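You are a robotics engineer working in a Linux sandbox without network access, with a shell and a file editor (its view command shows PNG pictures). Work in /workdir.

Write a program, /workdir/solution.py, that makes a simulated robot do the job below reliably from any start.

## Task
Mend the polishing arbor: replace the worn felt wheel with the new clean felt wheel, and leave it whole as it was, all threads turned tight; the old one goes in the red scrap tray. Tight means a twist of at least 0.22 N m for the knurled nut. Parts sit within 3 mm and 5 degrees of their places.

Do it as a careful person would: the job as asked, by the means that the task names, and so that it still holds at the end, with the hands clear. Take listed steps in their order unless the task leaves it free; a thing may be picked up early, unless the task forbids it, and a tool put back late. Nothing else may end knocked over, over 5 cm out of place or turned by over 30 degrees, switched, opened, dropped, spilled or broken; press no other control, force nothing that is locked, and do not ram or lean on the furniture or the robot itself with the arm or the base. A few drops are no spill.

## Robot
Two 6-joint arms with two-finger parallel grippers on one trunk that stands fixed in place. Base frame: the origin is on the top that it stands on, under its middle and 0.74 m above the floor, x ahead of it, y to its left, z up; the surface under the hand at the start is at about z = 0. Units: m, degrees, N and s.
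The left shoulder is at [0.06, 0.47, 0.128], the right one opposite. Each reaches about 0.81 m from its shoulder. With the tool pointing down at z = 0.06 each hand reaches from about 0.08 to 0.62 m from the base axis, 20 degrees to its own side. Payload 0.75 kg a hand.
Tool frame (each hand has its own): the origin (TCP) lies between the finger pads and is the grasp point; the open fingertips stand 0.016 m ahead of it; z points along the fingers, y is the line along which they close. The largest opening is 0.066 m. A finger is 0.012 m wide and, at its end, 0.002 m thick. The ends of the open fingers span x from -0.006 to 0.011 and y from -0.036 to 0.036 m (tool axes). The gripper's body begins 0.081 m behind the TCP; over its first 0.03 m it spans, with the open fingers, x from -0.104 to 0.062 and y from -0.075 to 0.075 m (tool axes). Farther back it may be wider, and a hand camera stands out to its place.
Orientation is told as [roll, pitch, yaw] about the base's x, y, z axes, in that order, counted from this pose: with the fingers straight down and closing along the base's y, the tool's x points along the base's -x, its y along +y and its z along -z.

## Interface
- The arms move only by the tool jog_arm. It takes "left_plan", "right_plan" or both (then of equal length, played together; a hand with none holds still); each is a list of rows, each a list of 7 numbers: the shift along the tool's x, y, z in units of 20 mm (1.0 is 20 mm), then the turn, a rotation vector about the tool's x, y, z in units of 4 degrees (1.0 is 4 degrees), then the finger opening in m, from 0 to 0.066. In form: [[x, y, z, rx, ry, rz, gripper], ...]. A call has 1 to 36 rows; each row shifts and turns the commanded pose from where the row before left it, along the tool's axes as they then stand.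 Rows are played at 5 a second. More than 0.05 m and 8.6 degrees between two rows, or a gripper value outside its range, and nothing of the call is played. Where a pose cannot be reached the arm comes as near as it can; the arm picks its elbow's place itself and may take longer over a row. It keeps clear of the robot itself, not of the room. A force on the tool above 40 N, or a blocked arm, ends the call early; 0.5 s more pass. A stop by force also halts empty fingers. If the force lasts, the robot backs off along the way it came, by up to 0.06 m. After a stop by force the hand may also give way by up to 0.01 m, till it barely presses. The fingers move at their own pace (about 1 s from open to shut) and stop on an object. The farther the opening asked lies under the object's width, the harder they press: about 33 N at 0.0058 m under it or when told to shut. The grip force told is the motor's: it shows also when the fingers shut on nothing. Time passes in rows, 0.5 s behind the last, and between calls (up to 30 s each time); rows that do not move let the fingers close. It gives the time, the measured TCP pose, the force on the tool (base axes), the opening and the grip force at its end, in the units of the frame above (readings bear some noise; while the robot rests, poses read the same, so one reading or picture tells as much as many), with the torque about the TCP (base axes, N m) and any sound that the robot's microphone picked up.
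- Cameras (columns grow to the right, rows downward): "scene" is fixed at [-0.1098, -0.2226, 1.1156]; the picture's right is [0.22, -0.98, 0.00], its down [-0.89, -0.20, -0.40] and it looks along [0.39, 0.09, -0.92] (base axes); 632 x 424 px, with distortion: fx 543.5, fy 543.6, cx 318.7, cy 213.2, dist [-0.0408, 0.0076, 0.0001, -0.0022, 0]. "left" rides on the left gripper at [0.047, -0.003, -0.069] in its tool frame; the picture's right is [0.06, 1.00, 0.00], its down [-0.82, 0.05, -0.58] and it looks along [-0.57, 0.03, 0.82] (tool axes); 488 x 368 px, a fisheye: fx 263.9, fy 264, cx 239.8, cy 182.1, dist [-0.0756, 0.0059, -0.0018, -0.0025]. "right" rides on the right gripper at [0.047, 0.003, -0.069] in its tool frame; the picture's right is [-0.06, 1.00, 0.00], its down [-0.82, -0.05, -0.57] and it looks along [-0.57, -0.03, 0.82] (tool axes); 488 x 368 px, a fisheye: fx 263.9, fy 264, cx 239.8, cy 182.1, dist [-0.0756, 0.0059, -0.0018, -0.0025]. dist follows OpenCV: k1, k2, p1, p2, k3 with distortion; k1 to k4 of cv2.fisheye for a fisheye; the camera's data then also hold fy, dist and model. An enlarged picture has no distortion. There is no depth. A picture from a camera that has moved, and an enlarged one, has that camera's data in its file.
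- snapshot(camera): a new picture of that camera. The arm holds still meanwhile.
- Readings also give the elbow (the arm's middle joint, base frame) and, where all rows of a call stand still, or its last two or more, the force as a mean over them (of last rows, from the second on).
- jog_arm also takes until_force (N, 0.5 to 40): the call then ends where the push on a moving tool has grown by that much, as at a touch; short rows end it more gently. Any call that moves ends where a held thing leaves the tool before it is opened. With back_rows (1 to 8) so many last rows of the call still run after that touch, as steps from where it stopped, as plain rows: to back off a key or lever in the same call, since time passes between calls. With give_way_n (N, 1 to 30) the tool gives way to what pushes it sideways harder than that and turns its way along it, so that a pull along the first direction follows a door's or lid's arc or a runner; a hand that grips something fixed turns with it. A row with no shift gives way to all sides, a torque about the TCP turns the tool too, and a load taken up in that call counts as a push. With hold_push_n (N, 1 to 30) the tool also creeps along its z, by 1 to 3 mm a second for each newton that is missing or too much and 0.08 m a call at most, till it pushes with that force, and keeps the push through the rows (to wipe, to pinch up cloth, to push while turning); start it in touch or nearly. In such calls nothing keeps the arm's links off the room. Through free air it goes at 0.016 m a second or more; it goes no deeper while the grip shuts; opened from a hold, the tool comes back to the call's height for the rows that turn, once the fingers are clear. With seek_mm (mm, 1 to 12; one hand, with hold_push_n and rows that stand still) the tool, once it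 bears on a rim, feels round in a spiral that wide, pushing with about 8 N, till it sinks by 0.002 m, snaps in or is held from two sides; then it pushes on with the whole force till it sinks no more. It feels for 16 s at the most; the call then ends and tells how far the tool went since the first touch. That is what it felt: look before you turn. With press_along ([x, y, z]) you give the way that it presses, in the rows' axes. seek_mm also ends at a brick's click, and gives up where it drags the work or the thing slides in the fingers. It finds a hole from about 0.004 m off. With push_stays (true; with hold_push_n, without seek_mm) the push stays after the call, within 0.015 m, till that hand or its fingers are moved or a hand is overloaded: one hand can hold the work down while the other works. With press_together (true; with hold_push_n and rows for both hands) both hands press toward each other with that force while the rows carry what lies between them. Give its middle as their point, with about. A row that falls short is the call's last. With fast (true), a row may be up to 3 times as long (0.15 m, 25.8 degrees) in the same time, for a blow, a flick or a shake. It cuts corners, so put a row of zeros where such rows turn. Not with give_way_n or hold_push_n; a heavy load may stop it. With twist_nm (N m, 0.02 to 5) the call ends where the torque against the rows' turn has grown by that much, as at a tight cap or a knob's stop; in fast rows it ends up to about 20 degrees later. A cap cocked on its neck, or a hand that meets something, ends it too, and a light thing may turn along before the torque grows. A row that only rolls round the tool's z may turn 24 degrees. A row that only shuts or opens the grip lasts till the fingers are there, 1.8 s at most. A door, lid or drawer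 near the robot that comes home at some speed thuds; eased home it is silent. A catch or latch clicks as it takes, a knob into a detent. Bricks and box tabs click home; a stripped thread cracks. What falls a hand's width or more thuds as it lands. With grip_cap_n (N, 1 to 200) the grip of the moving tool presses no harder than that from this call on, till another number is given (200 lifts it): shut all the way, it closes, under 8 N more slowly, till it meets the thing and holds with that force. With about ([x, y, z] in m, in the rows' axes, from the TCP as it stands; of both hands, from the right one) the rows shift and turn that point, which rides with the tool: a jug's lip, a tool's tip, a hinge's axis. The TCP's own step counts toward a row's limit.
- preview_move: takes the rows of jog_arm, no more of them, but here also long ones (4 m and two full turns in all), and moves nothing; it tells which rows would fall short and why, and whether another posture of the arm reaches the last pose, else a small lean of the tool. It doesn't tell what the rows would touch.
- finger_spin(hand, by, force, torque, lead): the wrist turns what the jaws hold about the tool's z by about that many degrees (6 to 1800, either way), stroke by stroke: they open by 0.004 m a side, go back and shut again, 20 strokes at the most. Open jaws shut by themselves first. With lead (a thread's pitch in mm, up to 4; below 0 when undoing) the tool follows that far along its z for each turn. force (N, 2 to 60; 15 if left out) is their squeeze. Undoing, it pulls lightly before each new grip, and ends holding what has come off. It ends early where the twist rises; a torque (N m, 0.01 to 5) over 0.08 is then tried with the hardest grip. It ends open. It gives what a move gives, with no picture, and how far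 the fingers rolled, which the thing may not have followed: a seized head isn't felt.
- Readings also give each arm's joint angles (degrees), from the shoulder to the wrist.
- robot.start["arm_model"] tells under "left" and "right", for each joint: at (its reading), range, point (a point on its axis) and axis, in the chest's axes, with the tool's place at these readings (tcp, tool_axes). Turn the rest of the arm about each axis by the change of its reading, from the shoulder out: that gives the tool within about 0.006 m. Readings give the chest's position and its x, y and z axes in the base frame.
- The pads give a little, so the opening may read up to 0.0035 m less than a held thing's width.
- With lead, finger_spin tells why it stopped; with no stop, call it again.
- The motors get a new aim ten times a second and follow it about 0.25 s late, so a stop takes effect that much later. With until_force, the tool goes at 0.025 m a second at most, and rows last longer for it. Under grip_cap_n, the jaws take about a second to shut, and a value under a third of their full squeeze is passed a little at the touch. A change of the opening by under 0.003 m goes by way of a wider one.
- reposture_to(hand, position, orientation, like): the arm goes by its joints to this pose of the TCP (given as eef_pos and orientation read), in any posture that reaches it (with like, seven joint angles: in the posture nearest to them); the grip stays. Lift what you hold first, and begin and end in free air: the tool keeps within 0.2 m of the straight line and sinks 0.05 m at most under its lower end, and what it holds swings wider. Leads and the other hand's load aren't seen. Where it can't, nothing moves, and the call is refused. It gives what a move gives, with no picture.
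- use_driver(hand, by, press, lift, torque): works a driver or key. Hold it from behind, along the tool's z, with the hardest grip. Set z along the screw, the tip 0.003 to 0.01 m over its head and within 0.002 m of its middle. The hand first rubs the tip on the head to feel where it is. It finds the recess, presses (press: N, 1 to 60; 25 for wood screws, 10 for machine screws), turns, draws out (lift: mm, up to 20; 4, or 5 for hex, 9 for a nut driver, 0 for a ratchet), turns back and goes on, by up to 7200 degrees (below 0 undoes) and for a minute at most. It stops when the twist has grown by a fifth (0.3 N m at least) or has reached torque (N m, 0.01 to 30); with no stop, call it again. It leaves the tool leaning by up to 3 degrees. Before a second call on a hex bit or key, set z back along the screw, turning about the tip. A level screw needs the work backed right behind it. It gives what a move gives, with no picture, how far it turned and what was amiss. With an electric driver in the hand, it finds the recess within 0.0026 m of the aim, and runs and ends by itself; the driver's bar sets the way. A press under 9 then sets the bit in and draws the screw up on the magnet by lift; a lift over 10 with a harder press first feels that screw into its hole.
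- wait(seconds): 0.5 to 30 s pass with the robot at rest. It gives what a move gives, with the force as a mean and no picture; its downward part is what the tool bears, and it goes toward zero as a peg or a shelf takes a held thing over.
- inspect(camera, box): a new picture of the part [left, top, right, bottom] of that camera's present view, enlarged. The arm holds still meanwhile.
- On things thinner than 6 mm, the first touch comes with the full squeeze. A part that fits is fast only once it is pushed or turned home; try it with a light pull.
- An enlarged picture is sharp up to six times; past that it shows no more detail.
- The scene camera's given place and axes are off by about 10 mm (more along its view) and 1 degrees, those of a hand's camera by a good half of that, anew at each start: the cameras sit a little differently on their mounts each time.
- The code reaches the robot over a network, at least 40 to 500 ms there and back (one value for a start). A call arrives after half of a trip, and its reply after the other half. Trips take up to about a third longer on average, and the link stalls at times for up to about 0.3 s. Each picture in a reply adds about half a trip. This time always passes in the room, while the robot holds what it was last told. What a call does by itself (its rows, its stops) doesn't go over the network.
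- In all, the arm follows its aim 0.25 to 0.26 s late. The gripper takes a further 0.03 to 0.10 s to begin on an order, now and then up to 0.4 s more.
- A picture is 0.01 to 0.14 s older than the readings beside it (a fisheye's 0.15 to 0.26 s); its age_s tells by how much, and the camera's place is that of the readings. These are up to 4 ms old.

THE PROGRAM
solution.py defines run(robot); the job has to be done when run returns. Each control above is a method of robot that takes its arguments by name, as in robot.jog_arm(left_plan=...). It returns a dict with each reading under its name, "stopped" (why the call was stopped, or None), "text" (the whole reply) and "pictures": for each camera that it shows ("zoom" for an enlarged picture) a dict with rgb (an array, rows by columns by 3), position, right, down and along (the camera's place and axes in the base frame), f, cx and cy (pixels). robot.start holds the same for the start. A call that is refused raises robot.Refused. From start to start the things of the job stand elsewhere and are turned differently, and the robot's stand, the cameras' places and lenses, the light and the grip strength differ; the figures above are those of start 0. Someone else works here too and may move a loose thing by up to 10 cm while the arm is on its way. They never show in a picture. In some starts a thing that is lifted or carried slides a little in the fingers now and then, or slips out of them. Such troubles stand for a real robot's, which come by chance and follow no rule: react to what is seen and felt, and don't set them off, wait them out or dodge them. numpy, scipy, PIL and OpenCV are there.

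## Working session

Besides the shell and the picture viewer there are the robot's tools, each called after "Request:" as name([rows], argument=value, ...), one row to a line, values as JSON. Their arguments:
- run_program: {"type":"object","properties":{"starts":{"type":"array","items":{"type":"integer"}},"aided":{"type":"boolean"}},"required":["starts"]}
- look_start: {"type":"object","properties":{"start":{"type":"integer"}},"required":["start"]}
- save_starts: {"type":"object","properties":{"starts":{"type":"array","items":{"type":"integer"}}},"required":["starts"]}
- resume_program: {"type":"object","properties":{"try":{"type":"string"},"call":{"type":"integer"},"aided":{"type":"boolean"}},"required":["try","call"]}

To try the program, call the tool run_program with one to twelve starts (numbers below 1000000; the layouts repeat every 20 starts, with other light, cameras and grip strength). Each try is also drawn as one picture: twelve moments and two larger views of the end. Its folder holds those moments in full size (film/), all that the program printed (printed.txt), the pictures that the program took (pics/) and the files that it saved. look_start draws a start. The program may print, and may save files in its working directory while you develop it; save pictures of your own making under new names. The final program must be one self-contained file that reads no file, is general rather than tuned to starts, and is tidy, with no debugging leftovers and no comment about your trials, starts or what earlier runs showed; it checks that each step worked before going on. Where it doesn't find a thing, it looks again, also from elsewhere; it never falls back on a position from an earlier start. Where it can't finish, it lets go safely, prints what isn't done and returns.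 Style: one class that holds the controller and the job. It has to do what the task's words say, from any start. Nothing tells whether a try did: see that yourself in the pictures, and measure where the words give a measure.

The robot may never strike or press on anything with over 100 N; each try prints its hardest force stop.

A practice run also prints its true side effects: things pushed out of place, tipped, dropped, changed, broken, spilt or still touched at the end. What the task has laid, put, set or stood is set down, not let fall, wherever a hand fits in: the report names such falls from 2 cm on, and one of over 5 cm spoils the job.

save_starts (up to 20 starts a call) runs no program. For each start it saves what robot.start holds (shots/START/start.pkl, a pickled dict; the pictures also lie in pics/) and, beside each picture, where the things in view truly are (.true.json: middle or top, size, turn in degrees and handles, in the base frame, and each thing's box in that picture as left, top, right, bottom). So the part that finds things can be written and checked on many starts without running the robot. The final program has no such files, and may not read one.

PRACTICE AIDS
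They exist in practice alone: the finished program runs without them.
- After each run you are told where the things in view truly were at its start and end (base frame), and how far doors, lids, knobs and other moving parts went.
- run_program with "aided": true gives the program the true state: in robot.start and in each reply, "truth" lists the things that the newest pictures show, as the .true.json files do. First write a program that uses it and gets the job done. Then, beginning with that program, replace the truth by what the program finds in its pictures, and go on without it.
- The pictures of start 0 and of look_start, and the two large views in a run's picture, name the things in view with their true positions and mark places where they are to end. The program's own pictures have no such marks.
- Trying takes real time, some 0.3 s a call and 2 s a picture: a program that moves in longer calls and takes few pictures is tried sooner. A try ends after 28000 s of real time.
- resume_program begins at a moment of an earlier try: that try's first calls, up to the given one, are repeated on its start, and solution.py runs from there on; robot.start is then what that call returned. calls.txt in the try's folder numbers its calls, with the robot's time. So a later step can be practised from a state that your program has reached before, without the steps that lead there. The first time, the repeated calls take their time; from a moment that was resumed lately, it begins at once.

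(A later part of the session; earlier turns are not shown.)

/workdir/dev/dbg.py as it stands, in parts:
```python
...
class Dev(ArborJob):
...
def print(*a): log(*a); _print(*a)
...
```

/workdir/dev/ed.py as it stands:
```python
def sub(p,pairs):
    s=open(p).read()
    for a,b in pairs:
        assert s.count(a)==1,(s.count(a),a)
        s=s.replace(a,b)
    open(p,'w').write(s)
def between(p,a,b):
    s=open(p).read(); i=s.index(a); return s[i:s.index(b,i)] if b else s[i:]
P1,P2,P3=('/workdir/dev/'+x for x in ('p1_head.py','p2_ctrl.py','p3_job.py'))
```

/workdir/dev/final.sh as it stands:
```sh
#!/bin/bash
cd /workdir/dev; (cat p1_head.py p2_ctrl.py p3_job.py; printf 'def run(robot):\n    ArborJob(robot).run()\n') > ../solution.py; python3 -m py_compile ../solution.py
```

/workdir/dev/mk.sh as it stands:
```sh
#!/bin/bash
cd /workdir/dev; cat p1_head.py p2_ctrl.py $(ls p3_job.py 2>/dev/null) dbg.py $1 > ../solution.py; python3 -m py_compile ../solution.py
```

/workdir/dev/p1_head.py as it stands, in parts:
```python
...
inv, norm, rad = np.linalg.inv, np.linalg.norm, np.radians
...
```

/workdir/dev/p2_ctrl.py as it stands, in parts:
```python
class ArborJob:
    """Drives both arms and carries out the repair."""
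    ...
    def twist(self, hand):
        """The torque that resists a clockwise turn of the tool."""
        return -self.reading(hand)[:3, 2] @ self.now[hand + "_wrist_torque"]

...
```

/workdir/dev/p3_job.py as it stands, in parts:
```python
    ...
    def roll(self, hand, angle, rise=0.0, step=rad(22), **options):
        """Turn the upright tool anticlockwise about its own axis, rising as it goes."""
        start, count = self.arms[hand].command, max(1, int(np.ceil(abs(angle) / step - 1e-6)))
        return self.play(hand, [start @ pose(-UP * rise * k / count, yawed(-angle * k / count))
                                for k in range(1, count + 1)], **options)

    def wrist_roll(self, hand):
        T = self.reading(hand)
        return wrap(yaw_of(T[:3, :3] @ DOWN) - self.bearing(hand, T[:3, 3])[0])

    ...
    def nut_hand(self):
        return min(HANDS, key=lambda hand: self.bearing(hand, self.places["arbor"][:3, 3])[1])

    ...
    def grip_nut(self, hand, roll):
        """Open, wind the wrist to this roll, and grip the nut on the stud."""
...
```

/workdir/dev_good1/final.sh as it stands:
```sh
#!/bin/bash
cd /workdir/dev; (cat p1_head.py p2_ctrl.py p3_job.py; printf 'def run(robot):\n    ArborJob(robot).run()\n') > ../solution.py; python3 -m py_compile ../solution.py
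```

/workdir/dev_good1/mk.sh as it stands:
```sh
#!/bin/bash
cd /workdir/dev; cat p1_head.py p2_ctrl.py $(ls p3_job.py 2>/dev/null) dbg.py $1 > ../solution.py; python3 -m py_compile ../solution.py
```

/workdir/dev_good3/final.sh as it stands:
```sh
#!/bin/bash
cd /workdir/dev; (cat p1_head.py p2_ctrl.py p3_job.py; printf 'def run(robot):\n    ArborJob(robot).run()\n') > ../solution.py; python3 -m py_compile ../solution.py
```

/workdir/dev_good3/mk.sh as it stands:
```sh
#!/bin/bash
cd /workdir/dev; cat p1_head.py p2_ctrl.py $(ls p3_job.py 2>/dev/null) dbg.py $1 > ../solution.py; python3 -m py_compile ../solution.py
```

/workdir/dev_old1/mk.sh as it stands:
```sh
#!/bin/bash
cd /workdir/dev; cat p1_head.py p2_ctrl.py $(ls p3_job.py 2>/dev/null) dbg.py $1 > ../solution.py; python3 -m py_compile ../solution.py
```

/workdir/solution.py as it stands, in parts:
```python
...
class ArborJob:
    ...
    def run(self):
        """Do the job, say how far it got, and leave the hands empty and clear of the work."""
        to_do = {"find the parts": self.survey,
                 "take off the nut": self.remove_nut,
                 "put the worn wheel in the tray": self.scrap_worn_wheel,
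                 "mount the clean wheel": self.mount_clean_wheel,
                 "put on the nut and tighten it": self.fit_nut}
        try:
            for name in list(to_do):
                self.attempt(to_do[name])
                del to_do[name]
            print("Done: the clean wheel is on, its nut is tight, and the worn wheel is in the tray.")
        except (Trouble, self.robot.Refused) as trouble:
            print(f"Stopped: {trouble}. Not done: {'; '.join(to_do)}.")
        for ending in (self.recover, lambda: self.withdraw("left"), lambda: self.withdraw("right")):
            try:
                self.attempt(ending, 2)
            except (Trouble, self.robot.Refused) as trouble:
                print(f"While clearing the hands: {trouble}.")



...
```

Request:
run_program(starts=[400,401,402,403,404,405,406,407,408,409,410,411])

```text
start 400: the program ran to its end; ended at 489 s after 342 calls; force stops 0; side effects: none; picture: runs/054_start400/film.png
truly, at the start (base frame, m): clean felt wheel middle [0.128, 0.16, 0.022], turned -9.0 degrees; knurled nut middle [0.305, 0.12, 0.126], turned -90.0 degrees; worn felt wheel middle [0.305, 0.12, 0.095], turned -90.0 degrees; felt scrap top [0.31, -0.11, 0.004], turned -93.0 degrees; leaflet middle [0.537, 0.221, 0.133], turned -86.0 degrees; red scrap tray middle [0.31, -0.11, 0.015], turned -93.0 degrees
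truly, at the end (base frame, m): clean felt wheel middle [0.305, 0.12, 0.095], turned 91.0 degrees; knurled nut middle [0.305, 0.12, 0.126], turned 143.0 degrees; worn felt wheel middle [0.313, -0.113, 0.026], turned -102.0 degrees; felt scrap top [0.31, -0.11, 0.004], turned -93.0 degrees; leaflet middle [0.537, 0.221, 0.133], turned -86.0 degrees; red scrap tray middle [0.31, -0.11, 0.015], turned -93.0 degrees
Done: the clean wheel is on, its nut is tight, and the worn wheel is in the tray.

start 401: the program ran to its end; ended at 527 s after 345 calls; force stops 0; side effects: none; picture: runs/054_start401/film.png
truly, at the start (base frame, m): clean felt wheel middle [0.343, 0.282, 0.022], turned 26.0 degrees; knurled nut middle [0.255, 0.07, 0.126], turned -90.0 degrees; worn felt wheel middle [0.255, 0.07, 0.095], turned -90.0 degrees; felt scrap top [0.26, -0.16, 0.004], turned -93.0 degrees; red scrap tray middle [0.26, -0.16, 0.015], turned -93.0 degrees; leaflet middle [0.549, 0.107, 0.133], turned -89.0 degrees
truly, at the end (base frame, m): clean felt wheel middle [0.255, 0.07, 0.095], turned -90.0 degrees; knurled nut middle [0.255, 0.07, 0.126], turned 146.0 degrees; worn felt wheel middle [0.261, -0.157, 0.026], turned -102.0 degrees; felt scrap top [0.261, -0.159, 0.004], turned -93.0 degrees; red scrap tray middle [0.261, -0.159, 0.015], turned -93.0 degrees; leaflet middle [0.549, 0.107, 0.133], turned -89.0 degrees
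Setback: the clean wheel has to be taken another way.
Done: the clean wheel is on, its nut is tight, and the worn wheel is in the tray.

start 402: the program ran to its end; ended at 629 s after 356 calls; force stops 0; side effects: none; picture: runs/054_start402/film.png
truly, at the start (base frame, m): clean felt wheel middle [0.218, 0.199, 0.022], turned -32.0 degrees; knurled nut middle [0.305, -0.03, 0.126], turned -90.0 degrees; worn felt wheel middle [0.305, -0.03, 0.095], turned -90.0 degrees; felt scrap top [0.31, -0.26, 0.004], turned -93.0 degrees; red scrap tray middle [0.31, -0.26, 0.015], turned -93.0 degrees; leaflet middle [0.578, -0.105, 0.133], turned -83.0 degrees
truly, at the end (base frame, m): clean felt wheel middle [0.305, -0.03, 0.095], turned -91.0 degrees; knurled nut middle [0.305, -0.03, 0.126], turned 153.0 degrees; worn felt wheel middle [0.311, -0.258, 0.026], turned -110.0 degrees; felt scrap top [0.311, -0.259, 0.004], turned -93.0 degrees; red scrap tray middle [0.311, -0.259, 0.015], turned -93.0 degrees; leaflet middle [0.578, -0.105, 0.133], turned -83.0 degrees
Done: the clean wheel is on, its nut is tight, and the worn wheel is in the tray.

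start 403: the program ran to its end; ended at 551 s after 356 calls; force stops 0; side effects: none; picture: runs/054_start403/film.png
truly, at the start (base frame, m): clean felt wheel middle [0.392, 0.153, 0.022], turned -141.0 degrees; knurled nut middle [0.305, 0.02, 0.126], turned -90.0 degrees; worn felt wheel middle [0.305, 0.02, 0.095], turned -90.0 degrees; felt scrap top [0.31, -0.21, 0.004], turned -93.0 degrees; red scrap tray middle [0.31, -0.21, 0.015], turned -93.0 degrees; leaflet middle [0.603, -0.027, 0.133], turned -91.0 degrees
truly, at the end (base frame, m): clean felt wheel middle [0.305, 0.02, 0.095], turned -91.0 degrees; knurled nut middle [0.305, 0.02, 0.126], turned 153.0 degrees; worn felt wheel middle [0.312, -0.209, 0.026], turned -108.0 degrees; felt scrap top [0.311, -0.209, 0.004], turned -93.0 degrees; red scrap tray middle [0.311, -0.209, 0.015], turned -93.0 degrees
Done: the clean wheel is on, its nut is tight, and the worn wheel is in the tray.

start 404: the program ran to its end; ended at 536 s after 372 calls; force stops 0; side effects: none; picture: runs/054_start404/film.png
truly, at the start (base frame, m): clean felt wheel middle [0.318, 0.204, 0.022], turned -82.0 degrees; knurled nut middle [0.305, 0.02, 0.126], turned -90.0 degrees; worn felt wheel middle [0.305, 0.02, 0.095], turned -90.0 degrees; felt scrap top [0.31, -0.21, 0.004], turned -93.0 degrees; red scrap tray middle [0.31, -0.21, 0.015], turned -93.0 degrees; leaflet middle [0.567, 0.08, 0.133], turned -91.0 degrees
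truly, at the end (base frame, m): clean felt wheel middle [0.305, 0.02, 0.095], turned -91.0 degrees; knurled nut middle [0.305, 0.02, 0.126], turned 148.0 degrees; worn felt wheel middle [0.312, -0.205, 0.026], turned -103.0 degrees; felt scrap top [0.311, -0.209, 0.004], turned -93.0 degrees; red scrap tray middle [0.311, -0.209, 0.015], turned -93.0 degrees; leaflet middle [0.567, 0.08, 0.133], turned -91.0 degrees
Setback: the worn wheel slipped out of the fingers.
Done: the clean wheel is on, its nut is tight, and the worn wheel is in the tray.

start 405: the program ran to its end; ended at 592 s after 400 calls; force stops 0; side effects: none; picture: runs/054_start405/film.png
truly, at the start (base frame, m): clean felt wheel middle [0.23, 0.154, 0.022], turned -129.0 degrees; knurled nut middle [0.205, -0.03, 0.126], turned -90.0 degrees; worn felt wheel middle [0.205, -0.03, 0.095], turned -90.0 degrees; felt scrap top [0.21, -0.26, 0.004], turned -93.0 degrees; leaflet middle [0.46, 0.096, 0.133], turned -80.0 degrees; red scrap tray middle [0.21, -0.26, 0.015], turned -93.0 degrees
truly, at the end (base frame, m): clean felt wheel middle [0.205, -0.03, 0.095], turned -91.0 degrees; knurled nut middle [0.205, -0.03, 0.126], turned -168.0 degrees; worn felt wheel middle [0.207, -0.26, 0.026], turned -106.0 degrees; felt scrap top [0.211, -0.259, 0.004], turned -93.0 degrees; red scrap tray middle [0.211, -0.259, 0.015], turned -93.0 degrees; leaflet middle [0.46, 0.096, 0.133], turned -80.0 degrees
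Setback: the nut has to be taken another way.
Done: the clean wheel is on, its nut is tight, and the worn wheel is in the tray.

start 406: the program ran to its end; ended at 984 s after 541 calls; force stops 0; side effects: none; picture: runs/054_start406/film.png
truly, at the start (base frame, m): clean felt wheel middle [0.35, 0.181, 0.022], turned 0.0 degrees; knurled nut middle [0.255, -0.03, 0.126], turned -90.0 degrees; worn felt wheel middle [0.255, -0.03, 0.095], turned -90.0 degrees; felt scrap top [0.26, -0.26, 0.004], turned -93.0 degrees; red scrap tray middle [0.26, -0.26, 0.015], turned -93.0 degrees; leaflet middle [0.542, 0.009, 0.133], turned -98.0 degrees
truly, at the end (base frame, m): clean felt wheel middle [0.255, -0.03, 0.095], turned -90.0 degrees; knurled nut middle [0.255, -0.03, 0.126], turned -169.0 degrees; worn felt wheel middle [0.265, -0.259, 0.026], turned -110.0 degrees; felt scrap top [0.265, -0.261, 0.004], turned -93.0 degrees; red scrap tray middle [0.265, -0.261, 0.015], turned -93.0 degrees
Setback: the nut does not sit square in the fingers.
Setback: the nut slipped out of the fingers.
Setback: the nut slipped out of the fingers.
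Done: the clean wheel is on, its nut is tight, and the worn wheel is in the tray.

start 407: the program ran to its end; ended at 566 s after 355 calls; force stops 0; side effects: none; picture: runs/054_start407/film.png
truly, at the start (base frame, m): clean felt wheel middle [0.156, 0.314, 0.022], turned 44.0 degrees; knurled nut middle [0.255, 0.07, 0.126], turned -90.0 degrees; worn felt wheel middle [0.255, 0.07, 0.095], turned -90.0 degrees; felt scrap top [0.26, -0.16, 0.004], turned -93.0 degrees; leaflet middle [0.441, 0.186, 0.133], turned -94.0 degrees; red scrap tray middle [0.26, -0.16, 0.015], turned -93.0 degrees
truly, at the end (base frame, m): clean felt wheel middle [0.255, 0.07, 0.095], turned 89.0 degrees; knurled nut middle [0.255, 0.07, 0.126], turned 138.0 degrees; worn felt wheel middle [0.261, -0.158, 0.026], turned -102.0 degrees; felt scrap top [0.261, -0.159, 0.004], turned -93.0 degrees; leaflet middle [0.441, 0.186, 0.133], turned -94.0 degrees; red scrap tray middle [0.261, -0.159, 0.015], turned -93.0 degrees
Done: the clean wheel is on, its nut is tight, and the worn wheel is in the tray.

start 408: the program ran to its end; ended at 534 s after 375 calls; force stops 0; side effects: none; picture: runs/054_start408/film.png
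truly, at the start (base frame, m): clean felt wheel middle [0.356, 0.221, 0.022], turned -49.0 degrees; knurled nut middle [0.305, 0.02, 0.126], turned -90.0 degrees; worn felt wheel middle [0.305, 0.02, 0.095], turned -90.0 degrees; felt scrap top [0.31, -0.21, 0.004], turned -93.0 degrees; red scrap tray middle [0.31, -0.21, 0.015], turned -93.0 degrees; leaflet middle [0.599, 0.102, 0.133], turned -90.0 degrees
truly, at the end (base frame, m): clean felt wheel middle [0.305, 0.02, 0.095], turned -90.0 degrees; knurled nut middle [0.305, 0.02, 0.126], turned 149.0 degrees; worn felt wheel middle [0.31, -0.21, 0.026], turned -107.0 degrees; felt scrap top [0.311, -0.208, 0.004], turned -93.0 degrees; red scrap tray middle [0.311, -0.208, 0.015], turned -93.0 degrees; leaflet middle [0.599, 0.102, 0.133], turned -90.0 degrees
Setback: the clean wheel slipped out of the fingers.
Done: the clean wheel is on, its nut is tight, and the worn wheel is in the tray.

start 409: the program ran to its end; ended at 565 s after 357 calls; force stops 1, the hardest at 40 N; side effects: none; picture: runs/054_start409/film.png
truly, at the start (base frame, m): clean felt wheel middle [0.338, 0.172, 0.022], turned -17.0 degrees; knurled nut middle [0.305, 0.02, 0.126], turned -90.0 degrees; worn felt wheel middle [0.305, 0.02, 0.095], turned -90.0 degrees; felt scrap top [0.31, -0.21, 0.004], turned -93.0 degrees; red scrap tray middle [0.31, -0.21, 0.015], turned -93.0 degrees; leaflet middle [0.559, 0.044, 0.133], turned -87.0 degrees
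truly, at the end (base frame, m): clean felt wheel middle [0.305, 0.02, 0.095], turned -91.0 degrees; knurled nut middle [0.305, 0.02, 0.126], turned 147.0 degrees; worn felt wheel middle [0.313, -0.208, 0.026], turned -107.0 degrees; felt scrap top [0.312, -0.209, 0.004], turned -93.0 degrees; red scrap tray middle [0.312, -0.209, 0.015], turned -93.0 degrees
Setback: the nut slipped out of the fingers.
Done: the clean wheel is on, its nut is tight, and the worn wheel is in the tray.

start 410: the program ran to its end; ended at 694 s after 352 calls; force stops 0; side effects: none; picture: runs/054_start410/film.png
truly, at the start (base frame, m): clean felt wheel middle [0.282, 0.21, 0.022], turned 117.0 degrees; knurled nut middle [0.255, -0.03, 0.126], turned -90.0 degrees; worn felt wheel middle [0.255, -0.03, 0.095], turned -90.0 degrees; felt scrap top [0.26, -0.26, 0.004], turned -93.0 degrees; leaflet middle [0.555, 0.012, 0.133], turned -84.0 degrees; red scrap tray middle [0.26, -0.26, 0.015], turned -93.0 degrees
truly, at the end (base frame, m): clean felt wheel middle [0.255, -0.03, 0.095], turned 89.0 degrees; knurled nut middle [0.255, -0.03, 0.126], turned 152.0 degrees; worn felt wheel middle [0.262, -0.259, 0.026], turned -110.0 degrees; felt scrap top [0.261, -0.26, 0.004], turned -93.0 degrees; red scrap tray middle [0.261, -0.26, 0.015], turned -93.0 degrees
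Done: the clean wheel is on, its nut is tight, and the worn wheel is in the tray.

start 411: the program ran to its end; ended at 568 s after 351 calls; force stops 0; side effects: none; picture: runs/054_start411/film.png
truly, at the start (base frame, m): clean felt wheel middle [0.185, 0.279, 0.022], turned 171.0 degrees; knurled nut middle [0.205, 0.07, 0.126], turned -90.0 degrees; worn felt wheel middle [0.205, 0.07, 0.095], turned -90.0 degrees; felt scrap top [0.21, -0.16, 0.004], turned -93.0 degrees; leaflet middle [0.487, 0.118, 0.133], turned -93.0 degrees
truly, at the end (base frame, m): clean felt wheel middle [0.205, 0.07, 0.095], turned 90.0 degrees; knurled nut middle [0.205, 0.07, 0.126], turned 151.0 degrees; worn felt wheel middle [0.211, -0.158, 0.026], turned -101.0 degrees; felt scrap top [0.211, -0.158, 0.004], turned -93.0 degrees; red scrap tray middle [0.211, -0.158, 0.015], turned -93.0 degrees; leaflet middle [0.487, 0.118, 0.133], turned -93.0 degrees
Done: the clean wheel is on, its nut is tight, and the worn wheel is in the tray.
```

```bash
cd /workdir; for s in 405 406 407 410; do echo == $s; grep -v '^   fit\|CREEP' runs/054_start$s/log.txt | grep -B14 -A3 'saved fit_nut' | cut -c1-230; grep TWIST runs/054_start$s/log.txt | tr '\n' ';'; echo; done; grep -c RESYNC runs/054_*/log.txt
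```

```text
== 405
NOTE nut [202.  -30.6 117.6] tilt 0.3 yaw -0.3 stack 
#384 567s jog_ar r 3  [202.6 -30.8 138.9] [-2.6, -0.9, -144.2] F [2.9, 7.9, 5.0] M 0.03 g 0.0405 32.6 
#385 569s jog_ar r 36 {'twist_nm': 0.15} [203.4 -30.8 138.7] [-1.6, -2.2, 176.8] F [0.9, 6.0, 0.7] M -0.09 g 0.0404 31.9 stopped in row 6 (right hand): the torque grew by the amount asked; the commanded pose is now the measured on
NOTE nut [202.  -30.6 117.6] tilt 0.3 yaw -0.3 stack 
NOTE nut [201.7 -30.2 117.2] tilt 0.3 yaw 0.6 stack 
TWIST 0.09 roll 105
TWIST 0.32 roll 105
TWIST 0.34 roll 104
TWIST 0.34 roll 102
TWIST 0.39 roll 101
TWIST 0.45 roll 100
#395 579s jog_ar r 3  [203.1 -30.5 136.5] [-2.3, -2.6, 172.7] F [1.4, 2.0, 3.1] M -0.01 g 0.0659 0.0 
#396 581s jog_ar r 5  [201.2 -30.9 165.2] [-2.0, -3.2, 173.9] F [0.1, 0.8, -5.1] M -0.02 g 0.0659 0.0 
NOTE nut [202.  -30.1 117.1] tilt 0.3 yaw 1.3 stack 
== saved fit_nut at call 398
Done: the clean wheel is on, its nut is tight, and the worn wheel is in the tray.
STEP recover
RECOVER
TWIST 0.09 roll -144;TWIST 0.06 roll -144;TWIST 0.08 roll -144;TWIST 0.01 roll -145;TWIST 0.03 roll -144;TWIST 0.07 roll -144;TWIST 0.09 roll 105;TWIST 0.32 roll 105;TWIST 0.34 roll 104;TWIST 0.34 roll 102;TWIST 0.39 roll 101;TWIST 0.45 roll 100;
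== 406
NOTE nut [251.5 -22.9 117.3] tilt 0.1 yaw 0.0 stack 
TWIST 0.09 roll -141
#522 948s jog_ar r 3  [252.3 -23.5 134.2] [1.6, 0.7, -74.3] F [1.3, 2.6, -3.7] M 0.01 g 0.0551 0.1 
#523 951s jog_ar r 13  [252.2 -23.5 136.9] [-0.5, 1.8, -149.5] F [1.0, 1.8, -2.5] M -0.04 g 0.0551 0.1 
NOTE nut [251.6 -23.  117.4] tilt 0.0 yaw 1.3 stack 
#529 960s jog_ar r 3  [252.  -23.6 134.2] [-0.2, 1.6, -145.8] F [2.7, 5.9, 7.8] M 0.01 g 0.0414 32.7 
#530 963s jog_ar r 36 {'twist_nm': 0.15} [252.8 -23.1 134.1] [-1.7, 0.3, 142.9] F [-2.7, -4.6, -0.2] M -0.1 g 0.0407 32.1 stopped in row 11 (right hand): the torque grew by the amount asked; the commanded pose is now the measured 
NOTE nut [251.6 -23.  117.4] tilt 0.0 yaw 1.3 stack 
NOTE nut [251.9 -22.4 117.2] tilt 0.7 yaw -0.8 stack 
TWIST 0.17 roll 77
TWIST 0.41 roll 77
#536 972s jog_ar r 3  [254.2 -24.1 131.3] [-2.7, 0.6, 144.5] F [1.7, 3.5, 3.0] M -0.04 g 0.0662 0.0 
#537 974s jog_ar r 5  [252.9 -26.  160.3] [-2.8, 0.8, 146.1] F [0.8, 1.0, -5.6] M 0.0 g 0.0662 0.1 
NOTE nut [251.9 -22.  117. ] tilt 0.9 yaw -0.2 stack 
== saved fit_nut at call 539
Done: the clean wheel is on, its nut is tight, and the worn wheel is in the tray.
STEP recover
RECOVER
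TWIST 0.04 roll -141;TWIST 0.05 roll -140;TWIST 0.02 roll -141;TWIST 0.06 roll -140;TWIST 0.08 roll -140;TWIST 0.09 roll -141;TWIST 0.17 roll 77;TWIST 0.41 roll 77;
== 407
NOTE nut [258.7  69.7 117.3] tilt 0.3 yaw -4.4 stack 
TWIST 0.09 roll 106
TWIST 0.14 roll 105
TWIST 0.18 roll 104
TWIST 0.19 roll 102
TWIST 0.21 roll 101
TWIST 0.21 roll 100
TWIST 0.30 roll 99
TWIST 0.36 roll 97
TWIST 0.34 roll 96
TWIST 0.38 roll 95
#350 556s jog_ar l 3  [256.   69.  133.8] [-1.0, -1.3, 32.5] F [1.5, -2.6, 3.0] M 0.0 g 0.066 0.0 
#351 558s jog_ar l 5  [253.7  69.7 162.8] [-1.1, -0.7, 33.7] F [0.2, -0.8, -5.0] M 0.01 g 0.066 0.0 
NOTE nut [258.9  70.  116.4] tilt 0.3 yaw -3.7 stack 
== saved fit_nut at call 353
Done: the clean wheel is on, its nut is tight, and the worn wheel is in the tray.
STEP recover
RECOVER
TWIST 0.06 roll -146;TWIST 0.02 roll -147;TWIST 0.07 roll -147;TWIST 0.03 roll -147;TWIST 0.02 roll -147;TWIST 0.04 roll -147;TWIST 0.09 roll 106;TWIST 0.14 roll 105;TWIST 0.18 roll 104;TWIST 0.19 roll 102;TWIST 0.21 roll 101;TWIST 0.21 roll 100;TWIST 0.30 roll 99;TWIST 0.36 roll 97;TWIST 0.34 roll 96;TWIST 0.38 roll 95;
== 410
#339 667s jog_ar r 3  [251.3 -27.4 137.8] [-2.1, 0.4, -149.2] F [-5.5, -12.5, 0.3] M -0.03 g 0.0412 33.0 head pan, tilt: [0.3, 60.2]
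#340 669s jog_ar r 36 {'twist_nm': 0.15} [252.1 -27.  137.9] [-1.9, -1.1, 165.0] F [-1.0, -2.5, 0.1] M -0.08 g 0.041 31.7 head pan, tilt: [0.3, 60.2] | stopped in row 8 (right hand): the torque grew by the amount asked; the comman
NOTE nut [251.4 -26.8 116.9] tilt 0.2 yaw 1.5 stack 
NOTE nut [251.4 -26.4 116.9] tilt 0.5 yaw 2.2 stack 
#343 674s jog_ar r 1  [252.2 -26.9 137.9] [-1.9, -1.1, 165.4] F [-1.2, -2.0, -0.6] M 0.12 g 0.0405 30.0 head pan, tilt: [0.3, 60.2]
TWIST 0.12 roll 99
#344 675s jog_ar r 1  [252.2 -26.9 137.9] [-1.9, -1.0, 165.4] F [1.5, 1.3, 0.5] M 0.36 g 0.0405 30.0 head pan, tilt: [0.3, 60.2]
TWIST 0.35 roll 99
#345 676s jog_ar r 1  [252.2 -26.9 137.8] [-1.8, -1.0, 164.5] F [0.1, -2.0, -0.3] M 0.43 g 0.0405 30.5 head pan, tilt: [0.3, 60.2]
TWIST 0.43 roll 98
#346 677s jog_ar r 1  [252.3 -26.9 137.7] [-2.1, -0.9, 164.9] F [1.7, 3.4, 11.0] M -0.09 g 0.0404 30.5 head pan, tilt: [0.3, 60.2]
#347 679s jog_ar r 3  [252.9 -25.6 135.1] [-2.7, -0.8, 165.3] F [3.5, 3.9, 3.2] M -0.06 g 0.0659 0.0 head pan, tilt: [0.3, 60.2]
#348 681s jog_ar r 5  [253.3 -25.1 164.4] [-2.7, -0.8, 166.3] F [1.3, 1.1, -4.8] M 0.02 g 0.0659 0.0 head pan, tilt: [0.3, 60.2]
NOTE nut [251.7 -26.6 116.7] tilt 0.9 yaw 1.8 stack 
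== saved fit_nut at call 350
Done: the clean wheel is on, its nut is tight, and the worn wheel is in the tray.
STEP recover
RECOVER
TWIST 0.05 roll -143;TWIST 0.07 roll -143;TWIST 0.05 roll -143;TWIST 0.05 roll -143;TWIST 0.06 roll -143;TWIST 0.06 roll -143;TWIST 0.12 roll 99;TWIST 0.35 roll 99;TWIST 0.43 roll 98;
runs/054_start400/log.txt:0
runs/054_start401/log.txt:0
runs/054_start402/log.txt:0
runs/054_start403/log.txt:0
runs/054_start404/log.txt:0
runs/054_start405/log.txt:0
runs/054_start406/log.txt:0
runs/054_start407/log.txt:0
runs/054_start408/log.txt:0
runs/054_start409/log.txt:0
runs/054_start410/log.txt:0
runs/054_start411/log.txt:0
```

```bash
cd /workdir; grep -v '^   fit\|CREEP' runs/054_start409/log.txt | grep -i -B14 -A14 'force' | cut -c1-260
```

```text
#76 124s jog_ar l 14  [300.6  16.2 144.4] [1.0, 2.5, 81.8] F [3.9, -5.0, -7.3] M 0.0 g 0.041 33.1 
NOTE nut [299.7  16.6 125.2] tilt 0.5 yaw 0.5 stack 
PULL False 0.4/-14 0.3/6
#79 128s jog_ar l 3  [300.8  16.2 144. ] [1.0, 2.6, 81.9] F [4.7, -8.1, 2.6] M -0.01 g 0.0551 0.1 
#80 131s jog_ar l 14  [299.9  17.7 142.2] [2.5, -0.6, 154.0] F [-2.3, 4.2, -2.3] M 0.0 g 0.0551 0.0 
NOTE nut [300.   16.2 125.2] tilt 0.5 yaw 2.4 stack 
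#89 141s jog_ar l 3  [300.1  16.5 143.7] [2.4, -0.3, 153.8] F [-1.5, 1.8, 0.2] M 0.03 g 0.0413 33.1 
#90 145s jog_ar l 14  [300.6  17.  144.9] [1.3, 1.9, 81.4] F [-5.4, 8.4, -8.7] M -0.06 g 0.0413 32.7 
NOTE nut [300.   16.2 126.6] tilt 0.5 yaw 2.4 stack 
PULL False 0.2/-16 0.1/3
#93 148s jog_ar l 3  [301.1  16.4 144.5] [1.3, 1.9, 81.6] F [8.5, -15.0, 1.8] M 0.01 g 0.0551 0.1 
#94 152s jog_ar l 14  [301.   16.8 144.8] [2.3, -0.5, 154.2] F [3.5, -7.3, -1.1] M 0.04 g 0.0551 0.1 
NOTE nut [299.7  16.4 126.4] tilt 0.4 yaw 0.2 stack 
#99 158s jog_ar l 3  [300.1  16.3 145.9] [2.3, -0.2, 154.5] F [5.4, -11.3, 0.4] M 0.01 g 0.0404 32.6 
#100 162s jog_ar l 14  [299.7  16.2 150. ] [-1.6, 1.7, 21.5] F [3.8, -5.7, 2.1] M 0.01 g 0.0402 32.9 stopped in row 13 (left hand): the force on the tool passed its limit at 40 N (the readings are from after the stop); the commanded pose is now the measured on
NOTE nut [299.7  16.4 126.4] tilt 0.4 yaw 0.2 stack 
PULL True 14.4/-4
#102 164s jog_ar l 3  [298.3  16.6 191.5] [-1.7, 2.0, 21.2] F [-5.6, 12.5, -6.2] M 0.06 g 0.0402 32.6 
#103 166s jog_ar l 4  [298.3  15.8 191.3] [-2.3, -1.6, -61.7] F [0.8, -3.0, 2.1] M -0.02 g 0.0401 32.2 
#104 169s jog_ar l 11  [141.  182.  194.6] [-2.0, -2.9, -74.0] F [2.9, -6.8, 1.8] M -0.03 g 0.0401 31.5 
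#105 172s jog_ar l 6  [140.7 179.5  91.9] [-2.0, -2.5, -74.5] F [1.3, -4.0, 1.8] M -0.01 g 0.0 25.3 heard: thud | stopped in row 6 (left hand): the held thing left the tool; the commanded pose is now the measured one
Setback: the nut slipped out of the fingers.
RECOVER
== saved recover105 at call 105
#107 175s jog_ar l 3  [139.5 180.   91.7] [-2.0, -2.3, -74.4] F [-0.4, 4.2, -1.6] M 0.02 g 0.0658 0.1 
#108 177s jog_ar l 5  [138.8 180.1 128.9] [-2.1, -1.6, -74.5] F [1.6, -1.4, -4.9] M 0.02 g 0.0658 0.0 
NOTE nut [141.3 179.9  -1.5] tilt 0.8 yaw -0.8  
== saved remove_nut at call 110
STEP scrap_worn_wheel
```

```bash
cd /workdir; cat dev/e20.py; cat > dev/e23.py <<'EOF'
def run(robot):
    import glob
    t=robot.start['right_eef_pos']
    f=min(glob.glob('/workdir/runs/054_start40[56]/state_fit_nut.pkl'),key=lambda f:norm(np.array(pickle.load(open(f,'rb'))['now']['right_eef_pos'])-t))
    print(f)
    s=Dev(robot,f); h=s.nut_hand()
    s.grip_nut(h,0)
    out=[]
    for i in range(26):
        s.roll(h,rad(1.0)); out.append('%.1f:%.2f'%(np.degrees(s.wrist_roll(h)),ArborJob.twist(s,h)))
    print(' '.join(out))
EOF
dev/mk.sh e23.py; tail -3 runs/054_start405/calls.txt; tail -3 runs/054_start406/calls.txt
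```

```text
def run(robot):
    s=Dev(robot,'/workdir/runs/040_start16/state_scrap_worn_wheel.pkl')
    try: s.mount_clean_wheel()
    except Setback as e: print(e)
    print(open('log.txt').read()[-10:])
398 582.1 s inspect
399 584.6 s jog_arm
400 591.7 s jog_arm
539 975.3 s inspect
540 977.9 s jog_arm
541 984.1 s jog_arm
```

Request:
resume_program(try="054_start405", call=398)

```text
start 405: the program ran to its end; ended at 627 s after 34 calls; force stops 0; side effects: felt nut is still touched; picture: runs/055_start405/film.png
truly, at the start (base frame, m): clean felt wheel middle [0.23, 0.154, 0.022], turned -129.0 degrees; knurled nut middle [0.205, -0.03, 0.126], turned -90.0 degrees; worn felt wheel middle [0.205, -0.03, 0.095], turned -90.0 degrees; felt scrap top [0.21, -0.26, 0.004], turned -93.0 degrees; leaflet middle [0.46, 0.096, 0.133], turned -80.0 degrees; red scrap tray middle [0.21, -0.26, 0.015], turned -93.0 degrees
truly, at the end (base frame, m): clean felt wheel middle [0.205, -0.03, 0.095], turned -91.0 degrees; knurled nut middle [0.205, -0.03, 0.126], turned -128.0 degrees; worn felt wheel middle [0.207, -0.259, 0.026], turned -106.0 degrees; felt scrap top [0.21, -0.26, 0.004], turned -93.0 degrees; red scrap tray middle [0.21, -0.26, 0.015], turned -93.0 degrees; leaflet middle [0.46, 0.096, 0.133], turned -80.0 degrees
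/workdir/runs/054_start405/state_fit_nut.pkl
-0.2:-0.14 -0.2:-0.26 0.9:-0.30 1.7:-0.27 2.9:-0.22 4.4:-0.10 5.7:-0.08 6.7:-0.14 7.2:-0.22 7.7:-0.28 8.3:-0.37 8.8:-0.37 9.6:-0.42 10.9:-0.43 11.8:-0.39 12.9:-0.37 14.2:-0.34 15.4:-0.34 16.1:-0.33 17.5:-0.28 18.3:-0.32 19.5:-0.29 20.8:-0.25 22.3:-0.22 23.3:-0.22 24.5:-0.16
```

```bash
cd /workdir/dev; python3 - <<'EOF'
from ed import *
sub(P3,[('''        except (Trouble, self.robot.Refused) as trouble:
            print(f"Stopped:''','''        except Exception as trouble:  # whatever the trouble is, the hands still have to be cleared
            print(f"Stopped:'''),
('''            except (Trouble, self.robot.Refused) as trouble:
                print(f"While''','''            except Exception as trouble:
                print(f"While''')])
EOF
./final.sh; cd ..; mkdir -p dev_good5; cp dev/p[123]*.py solution.py dev_good5/; awk 'length>110' solution.py; wc solution.py; python3 -m pyflakes solution.py 2>&1 | head; grep -n 'open(\|pickle\|truth\|print(' solution.py; grep -n '#' solution.py | grep -v -- '-----' | cut -c1-150; tail -32 solution.py
```

```text
 1430  8411 70537 solution.py
python3.13: No module named pyflakes
1405:                print(f"Setback: {setback}.")
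1419:            print("Done: the clean wheel is on, its nut is tight, and the worn wheel is in the tray.")
1421:            print(f"Stopped: {trouble}. Not done: {'; '.join(to_do)}.")
1426:                print(f"While clearing the hands: {trouble}.")
17:# The robot
25:PAD = np.array([0.001, 0, 0.009])     # the middle of the grip, in the tool's frame
26:REACH = 0.555                         # from shoulder to wrist, short of a straight elbow
27:BODY = (-0.104, -0.075, -0.25), (0.075, 0.075, -0.06)  # the gripper's body, in the tool's frame
30:ROOM = 0.014                          # what a finger needs beside it
31:TOUCH = 12                            # N, more than the joints' friction shows as a push
32:CLEAR = 0.19                          # the TCP's height on the way from place to place
33:# Places from which a hand looks about: a heading towards the middle, a distance from its
34:# shoulder, and how much farther round its camera faces.
38:# A finger's outline as the hand camera sees it; y counts from the finger's inner face.
42:# The parts
46:SHAFT_HEIGHT = 0.042                  # of the thick part of the spindle, over the flange
49:STROKE = rad(288)                     # one turn of the wrist
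50:LEAD = 0.00175 * STROKE / (2 * np.pi)  # and how far it moves the nut
51:TIGHT = 0.34                          # N m, well over the 0.22 that is asked for
53:# The bench
55:WOOD = np.array([140.0, 113.0, 81.0])  # its colour, by which pictures are balanced
56:GLARE = 240                           # brighter pixels have lost their colour
140:# A convex outline.  tint: how the colour changes from outside to inside (None: anyhow);
141:# colour: given for a solid body, which hides those listed after it; weight: how much its
142:# edges count in a fit; above: the height from which they count.
198:# marker: the part whose colour gives the thing away; floor: the height that the fingertips
199:# come down to; width: the gap between the fingers that hold it; perches: heights at which
200:# it can rest on the spindle.
257:    view.patches["pale"] = view.patches["dark"] = view.patches["grey"]  # shadows are no edges
465:            plain = middles[sights @ axes[:, 2] > least]  # neither edge on nor far off
488:        self.woods = {}               # the bench's colour as each camera sees it
490:        self.places = {}              # the poses of the things that are not in a hand
491:        self.stack = {"nut": NUT_SEAT, "worn wheel": FLANGE_TOP}  # what is on the spindle, how high
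492:        self.seat = None              # a wheel's pose on the flange, with its holes on the pins
493:        self.upturned = False         # whether the nut last showed its underside
494:        self.bench = None             # a picture of the whole bench
495:        self.knocks = 0               # how often a hand has met something on its way
508:                load=None,            # the thing that it is handling
509:                held=None,            # that thing's pose in the tool's frame, while it is gripped
510:                sag=np.zeros(6),      # by how much each joint's command has to lead it at rest
511:                error=np.zeros(6))    # from the tool's pose as read to its pose as seen
605:            if "out of reach" in self.now["text"]:  # the rows end there, and the arm holds its pose
637:            else:  # that is no sag: at a joint's end, the arm has left out a part of its rows
675:        if not self.at_rest:  # pictures lag behind the readings
731:        if ahead > 0.51 and abs(aside) < 0.15:  # the tool would be in line with the forearm
741:        # What stands behind the work may slope up from just beyond the thing.
962:        if name == "nut" and askew(T):  # it is taken about its knurl, and stays askew in the fingers
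1166:        # The leaning hand needs the open bench between the shoulder and the trunk.
1257:        # A hand knows better than the scene camera where the work is as a whole.
1332:            if tilt_of(wheel) > rad(4.5):  # it is wedged, and has to come off again
1347:            self.move_aside(name)  # it is perched on something, or too near the trunk to be taken freely
1352:        # The wheel will hide the spindle, so the hand's error there is taken beforehand.
1420:        except Exception as trouble:  # whatever the trouble is, the hands still have to be cleared
        for count in range(tries):
            try:
                if count:
                    self.recover()
                return step()
            except Setback as setback:
                print(f"Setback: {setback}.")
        raise Trouble("there were too many setbacks")

    def run(self):
        """Do the job, say how far it got, and leave the hands empty and clear of the work."""
        to_do = {"find the parts": self.survey,
                 "take off the nut": self.remove_nut,
                 "put the worn wheel in the tray": self.scrap_worn_wheel,
                 "mount the clean wheel": self.mount_clean_wheel,
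                 "put on the nut and tighten it": self.fit_nut}
        try:
            for name in list(to_do):
                self.attempt(to_do[name])
                del to_do[name]
            print("Done: the clean wheel is on, its nut is tight, and the worn wheel is in the tray.")
        except Exception as trouble:  # whatever the trouble is, the hands still have to be cleared
            print(f"Stopped: {trouble}. Not done: {'; '.join(to_do)}.")
        for ending in (self.recover, lambda: self.withdraw("left"), lambda: self.withdraw("right")):
            try:
                self.attempt(ending, 2)
            except Exception as trouble:
                print(f"While clearing the hands: {trouble}.")


def run(robot):
    ArborJob(robot).run()
```

Request:
run_program(starts=[412,413,414,415,416,417,418,419,420,421,422,423])

```text
start 412: the program ran to its end; ended at 520 s after 351 calls; force stops 0; side effects: none; picture: runs/056_start412/film.png
truly, at the start (base frame, m): clean felt wheel middle [0.337, 0.184, 0.022], turned -48.0 degrees; knurled nut middle [0.305, 0.02, 0.126], turned -90.0 degrees; worn felt wheel middle [0.305, 0.02, 0.095], turned -90.0 degrees; felt scrap top [0.31, -0.21, 0.004], turned -93.0 degrees; red scrap tray middle [0.31, -0.21, 0.015], turned -93.0 degrees; leaflet middle [0.592, 0.074, 0.133], turned -88.0 degrees
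truly, at the end (base frame, m): clean felt wheel middle [0.305, 0.02, 0.095], turned -90.0 degrees; knurled nut middle [0.305, 0.02, 0.126], turned 146.0 degrees; worn felt wheel middle [0.31, -0.207, 0.026], turned -106.0 degrees; felt scrap top [0.311, -0.209, 0.004], turned -93.0 degrees; red scrap tray middle [0.311, -0.209, 0.015], turned -93.0 degrees
Done: the clean wheel is on, its nut is tight, and the worn wheel is in the tray.

start 413: the program ran to its end; ended at 607 s after 356 calls; force stops 0; side effects: none; picture: runs/056_start413/film.png
truly, at the start (base frame, m): clean felt wheel middle [0.309, 0.22, 0.022], turned -146.0 degrees; knurled nut middle [0.305, 0.07, 0.126], turned -90.0 degrees; worn felt wheel middle [0.305, 0.07, 0.095], turned -90.0 degrees; felt scrap top [0.31, -0.16, 0.004], turned -93.0 degrees; red scrap tray middle [0.31, -0.16, 0.015], turned -93.0 degrees; leaflet middle [0.554, 0.171, 0.133], turned -82.0 degrees
truly, at the end (base frame, m): clean felt wheel middle [0.305, 0.07, 0.095], turned 89.0 degrees; knurled nut middle [0.305, 0.07, 0.126], turned 146.0 degrees; worn felt wheel middle [0.309, -0.154, 0.026], turned -103.0 degrees; felt scrap top [0.312, -0.158, 0.004], turned -93.0 degrees; red scrap tray middle [0.312, -0.158, 0.015], turned -93.0 degrees; leaflet middle [0.554, 0.171, 0.133], turned -82.0 degrees
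Done: the clean wheel is on, its nut is tight, and the worn wheel is in the tray.

start 414: the program ran to its end; ended at 515 s after 362 calls; force stops 0; side effects: none; picture: runs/056_start414/film.png
truly, at the start (base frame, m): clean felt wheel middle [0.345, 0.169, 0.022], turned -164.0 degrees; knurled nut middle [0.305, 0.02, 0.126], turned -90.0 degrees; worn felt wheel middle [0.305, 0.02, 0.095], turned -90.0 degrees; felt scrap top [0.31, -0.21, 0.004], turned -93.0 degrees; red scrap tray middle [0.31, -0.21, 0.015], turned -93.0 degrees; leaflet middle [0.591, 0.0, 0.133], turned -94.0 degrees
truly, at the end (base frame, m): clean felt wheel middle [0.305, 0.02, 0.095], turned -91.0 degrees; knurled nut middle [0.305, 0.02, 0.126], turned 136.0 degrees; worn felt wheel middle [0.31, -0.206, 0.026], turned -107.0 degrees; felt scrap top [0.311, -0.208, 0.004], turned -93.0 degrees; red scrap tray middle [0.311, -0.208, 0.015], turned -93.0 degrees
Done: the clean wheel is on, its nut is tight, and the worn wheel is in the tray.

start 415: the program ran to its end; ended at 545 s after 347 calls; force stops 0; side effects: none; picture: runs/056_start415/film.png
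truly, at the start (base frame, m): clean felt wheel middle [0.106, 0.134, 0.022], turned -170.0 degrees; knurled nut middle [0.205, -0.03, 0.126], turned -90.0 degrees; worn felt wheel middle [0.205, -0.03, 0.095], turned -90.0 degrees; felt scrap top [0.21, -0.26, 0.004], turned -93.0 degrees; leaflet middle [0.482, 0.013, 0.133], turned -99.0 degrees; red scrap tray middle [0.21, -0.26, 0.015], turned -93.0 degrees
truly, at the end (base frame, m): clean felt wheel middle [0.205, -0.03, 0.095], turned -90.0 degrees; knurled nut middle [0.205, -0.03, 0.126], turned 163.0 degrees; worn felt wheel middle [0.212, -0.261, 0.026], turned -110.0 degrees; felt scrap top [0.21, -0.26, 0.004], turned -93.0 degrees; red scrap tray middle [0.21, -0.26, 0.015], turned -93.0 degrees
Done: the clean wheel is on, its nut is tight, and the worn wheel is in the tray.

start 416: the program ran to its end; ended at 513 s after 346 calls; force stops 0; side effects: none; picture: runs/056_start416/film.png
truly, at the start (base frame, m): clean felt wheel middle [0.396, 0.079, 0.022], turned 167.0 degrees; knurled nut middle [0.305, -0.03, 0.126], turned -90.0 degrees; worn felt wheel middle [0.305, -0.03, 0.095], turned -90.0 degrees; felt scrap top [0.31, -0.26, 0.004], turned -93.0 degrees; red scrap tray middle [0.31, -0.26, 0.015], turned -93.0 degrees; leaflet middle [0.595, -0.131, 0.133], turned -93.0 degrees
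truly, at the end (base frame, m): clean felt wheel middle [0.305, -0.03, 0.095], turned -92.0 degrees; knurled nut middle [0.305, -0.03, 0.126], turned 149.0 degrees; worn felt wheel middle [0.311, -0.259, 0.026], turned -110.0 degrees; felt scrap top [0.31, -0.26, 0.004], turned -93.0 degrees; red scrap tray middle [0.31, -0.26, 0.015], turned -93.0 degrees; leaflet middle [0.595, -0.131, 0.133], turned -93.0 degrees
Done: the clean wheel is on, its nut is tight, and the worn wheel is in the tray.

start 417: the program ran to its end; ended at 833 s after 502 calls; force stops 0; side effects: none; picture: runs/056_start417/film.png
truly, at the start (base frame, m): clean felt wheel middle [0.174, 0.263, 0.022], turned 39.0 degrees; knurled nut middle [0.255, 0.02, 0.126], turned -90.0 degrees; worn felt wheel middle [0.255, 0.02, 0.095], turned -90.0 degrees; felt scrap top [0.26, -0.21, 0.004], turned -93.0 degrees; red scrap tray middle [0.26, -0.21, 0.015], turned -93.0 degrees; leaflet middle [0.558, -0.056, 0.133], turned -100.0 degrees
truly, at the end (base frame, m): clean felt wheel middle [0.255, 0.02, 0.095], turned 90.0 degrees; knurled nut middle [0.255, 0.02, 0.126], turned -95.0 degrees; worn felt wheel middle [0.26, -0.204, 0.026], turned -103.0 degrees; felt scrap top [0.261, -0.208, 0.004], turned -93.0 degrees; red scrap tray middle [0.261, -0.208, 0.015], turned -93.0 degrees
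Setback: the nut slipped out of the fingers.
Setback: the nut slipped out of the fingers.
Setback: the clean wheel slipped out of the fingers.
Setback: the nut does not sit square in the fingers.
Setback: the nut does not sit square in the fingers.
Setback: the nut slipped out of the fingers.
Done: the clean wheel is on, its nut is tight, and the worn wheel is in the tray.

start 418: the program ran to its end; ended at 496 s after 341 calls; force stops 0; side effects: none; picture: runs/056_start418/film.png
truly, at the start (base frame, m): clean felt wheel middle [0.188, 0.249, 0.022], turned 4.0 degrees; knurled nut middle [0.255, 0.02, 0.126], turned -90.0 degrees; worn felt wheel middle [0.255, 0.02, 0.095], turned -90.0 degrees; felt scrap top [0.26, -0.21, 0.004], turned -93.0 degrees; red scrap tray middle [0.26, -0.21, 0.015], turned -93.0 degrees; leaflet middle [0.539, 0.118, 0.133], turned -83.0 degrees
truly, at the end (base frame, m): clean felt wheel middle [0.255, 0.02, 0.095], turned -90.0 degrees; knurled nut middle [0.255, 0.02, 0.126], turned 168.0 degrees; worn felt wheel middle [0.261, -0.21, 0.026], turned -106.0 degrees; felt scrap top [0.26, -0.21, 0.004], turned -93.0 degrees; red scrap tray middle [0.26, -0.21, 0.015], turned -93.0 degrees; leaflet middle [0.539, 0.118, 0.133], turned -83.0 degrees
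Done: the clean wheel is on, its nut is tight, and the worn wheel is in the tray.

start 419: the program ran to its end; ended at 590 s after 346 calls; force stops 0; side effects: none; picture: runs/056_start419/film.png
truly, at the start (base frame, m): clean felt wheel middle [0.161, 0.236, 0.022], turned 43.0 degrees; knurled nut middle [0.205, 0.02, 0.126], turned -90.0 degrees; worn felt wheel middle [0.205, 0.02, 0.095], turned -90.0 degrees; felt scrap top [0.21, -0.21, 0.004], turned -93.0 degrees; leaflet middle [0.458, 0.117, 0.133], turned -78.0 degrees; red scrap tray middle [0.21, -0.21, 0.015], turned -93.0 degrees
truly, at the end (base frame, m): clean felt wheel middle [0.205, 0.02, 0.095], turned 90.0 degrees; knurled nut middle [0.205, 0.02, 0.126], turned 158.0 degrees; worn felt wheel middle [0.211, -0.208, 0.026], turned -102.0 degrees; felt scrap top [0.211, -0.209, 0.004], turned -93.0 degrees; red scrap tray middle [0.211, -0.209, 0.015], turned -93.0 degrees; leaflet middle [0.458, 0.117, 0.133], turned -78.0 degrees
Done: the clean wheel is on, its nut is tight, and the worn wheel is in the tray.

start 420: the program ran to its end; ended at 481 s after 351 calls; force stops 0; side effects: none; picture: runs/056_start420/film.png
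truly, at the start (base frame, m): clean felt wheel middle [0.128, 0.16, 0.022], turned -9.0 degrees; knurled nut middle [0.305, 0.12, 0.126], turned -90.0 degrees; worn felt wheel middle [0.305, 0.12, 0.095], turned -90.0 degrees; felt scrap top [0.31, -0.11, 0.004], turned -93.0 degrees; red scrap tray middle [0.31, -0.11, 0.015], turned -93.0 degrees; leaflet middle [0.537, 0.221, 0.133], turned -86.0 degrees
truly, at the end (base frame, m): clean felt wheel middle [0.305, 0.12, 0.095], turned 91.0 degrees; knurled nut middle [0.305, 0.12, 0.126], turned 158.0 degrees; worn felt wheel middle [0.311, -0.113, 0.026], turned -102.0 degrees; felt scrap top [0.31, -0.11, 0.004], turned -93.0 degrees; leaflet middle [0.537, 0.221, 0.133], turned -86.0 degrees; red scrap tray middle [0.31, -0.11, 0.015], turned -93.0 degrees
Done: the clean wheel is on, its nut is tight, and the worn wheel is in the tray.

start 421: the program ran to its end; ended at 506 s after 347 calls; force stops 0; side effects: none; picture: runs/056_start421/film.png
truly, at the start (base frame, m): clean felt wheel middle [0.343, 0.282, 0.022], turned 26.0 degrees; knurled nut middle [0.255, 0.07, 0.126], turned -90.0 degrees; worn felt wheel middle [0.255, 0.07, 0.095], turned -90.0 degrees; felt scrap top [0.26, -0.16, 0.004], turned -93.0 degrees; leaflet middle [0.549, 0.107, 0.133], turned -89.0 degrees; red scrap tray middle [0.26, -0.16, 0.015], turned -93.0 degrees
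truly, at the end (base frame, m): clean felt wheel middle [0.255, 0.07, 0.095], turned -90.0 degrees; knurled nut middle [0.255, 0.07, 0.126], turned 137.0 degrees; worn felt wheel middle [0.262, -0.157, 0.026], turned -103.0 degrees; felt scrap top [0.261, -0.157, 0.004], turned -93.0 degrees; red scrap tray middle [0.261, -0.157, 0.015], turned -93.0 degrees; leaflet middle [0.549, 0.107, 0.133], turned -89.0 degrees
Setback: the clean wheel has to be taken another way.
Done: the clean wheel is on, its nut is tight, and the worn wheel is in the tray.

start 422: the program ran to its end; ended at 656 s after 416 calls; force stops 0; side effects: none; picture: runs/056_start422/film.png
truly, at the start (base frame, m): clean felt wheel middle [0.218, 0.199, 0.022], turned -32.0 degrees; knurled nut middle [0.305, -0.03, 0.126], turned -90.0 degrees; worn felt wheel middle [0.305, -0.03, 0.095], turned -90.0 degrees; felt scrap top [0.31, -0.26, 0.004], turned -93.0 degrees; red scrap tray middle [0.31, -0.26, 0.015], turned -93.0 degrees; leaflet middle [0.578, -0.105, 0.133], turned -83.0 degrees
truly, at the end (base frame, m): clean felt wheel middle [0.305, -0.03, 0.095], turned -91.0 degrees; knurled nut middle [0.305, -0.03, 0.126], turned 152.0 degrees; worn felt wheel middle [0.312, -0.258, 0.026], turned -110.0 degrees; felt scrap top [0.311, -0.26, 0.004], turned -93.0 degrees; red scrap tray middle [0.311, -0.26, 0.015], turned -93.0 degrees; leaflet middle [0.578, -0.105, 0.133], turned -83.0 degrees
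Setback: the nut does not sit square in the fingers.
Done: the clean wheel is on, its nut is tight, and the worn wheel is in the tray.

start 423: the program ran to its end; ended at 529 s after 348 calls; force stops 0; side effects: none; picture: runs/056_start423/film.png
truly, at the start (base frame, m): clean felt wheel middle [0.392, 0.153, 0.022], turned -141.0 degrees; knurled nut middle [0.305, 0.02, 0.126], turned -90.0 degrees; worn felt wheel middle [0.305, 0.02, 0.095], turned -90.0 degrees; felt scrap top [0.31, -0.21, 0.004], turned -93.0 degrees; red scrap tray middle [0.31, -0.21, 0.015], turned -93.0 degrees; leaflet middle [0.603, -0.027, 0.133], turned -91.0 degrees
truly, at the end (base frame, m): clean felt wheel middle [0.305, 0.02, 0.095], turned -90.0 degrees; knurled nut middle [0.305, 0.02, 0.126], turned 125.0 degrees; worn felt wheel middle [0.311, -0.208, 0.026], turned -108.0 degrees; felt scrap top [0.311, -0.209, 0.004], turned -93.0 degrees; red scrap tray middle [0.311, -0.209, 0.015], turned -93.0 degrees
Done: the clean wheel is on, its nut is tight, and the worn wheel is in the tray.
```

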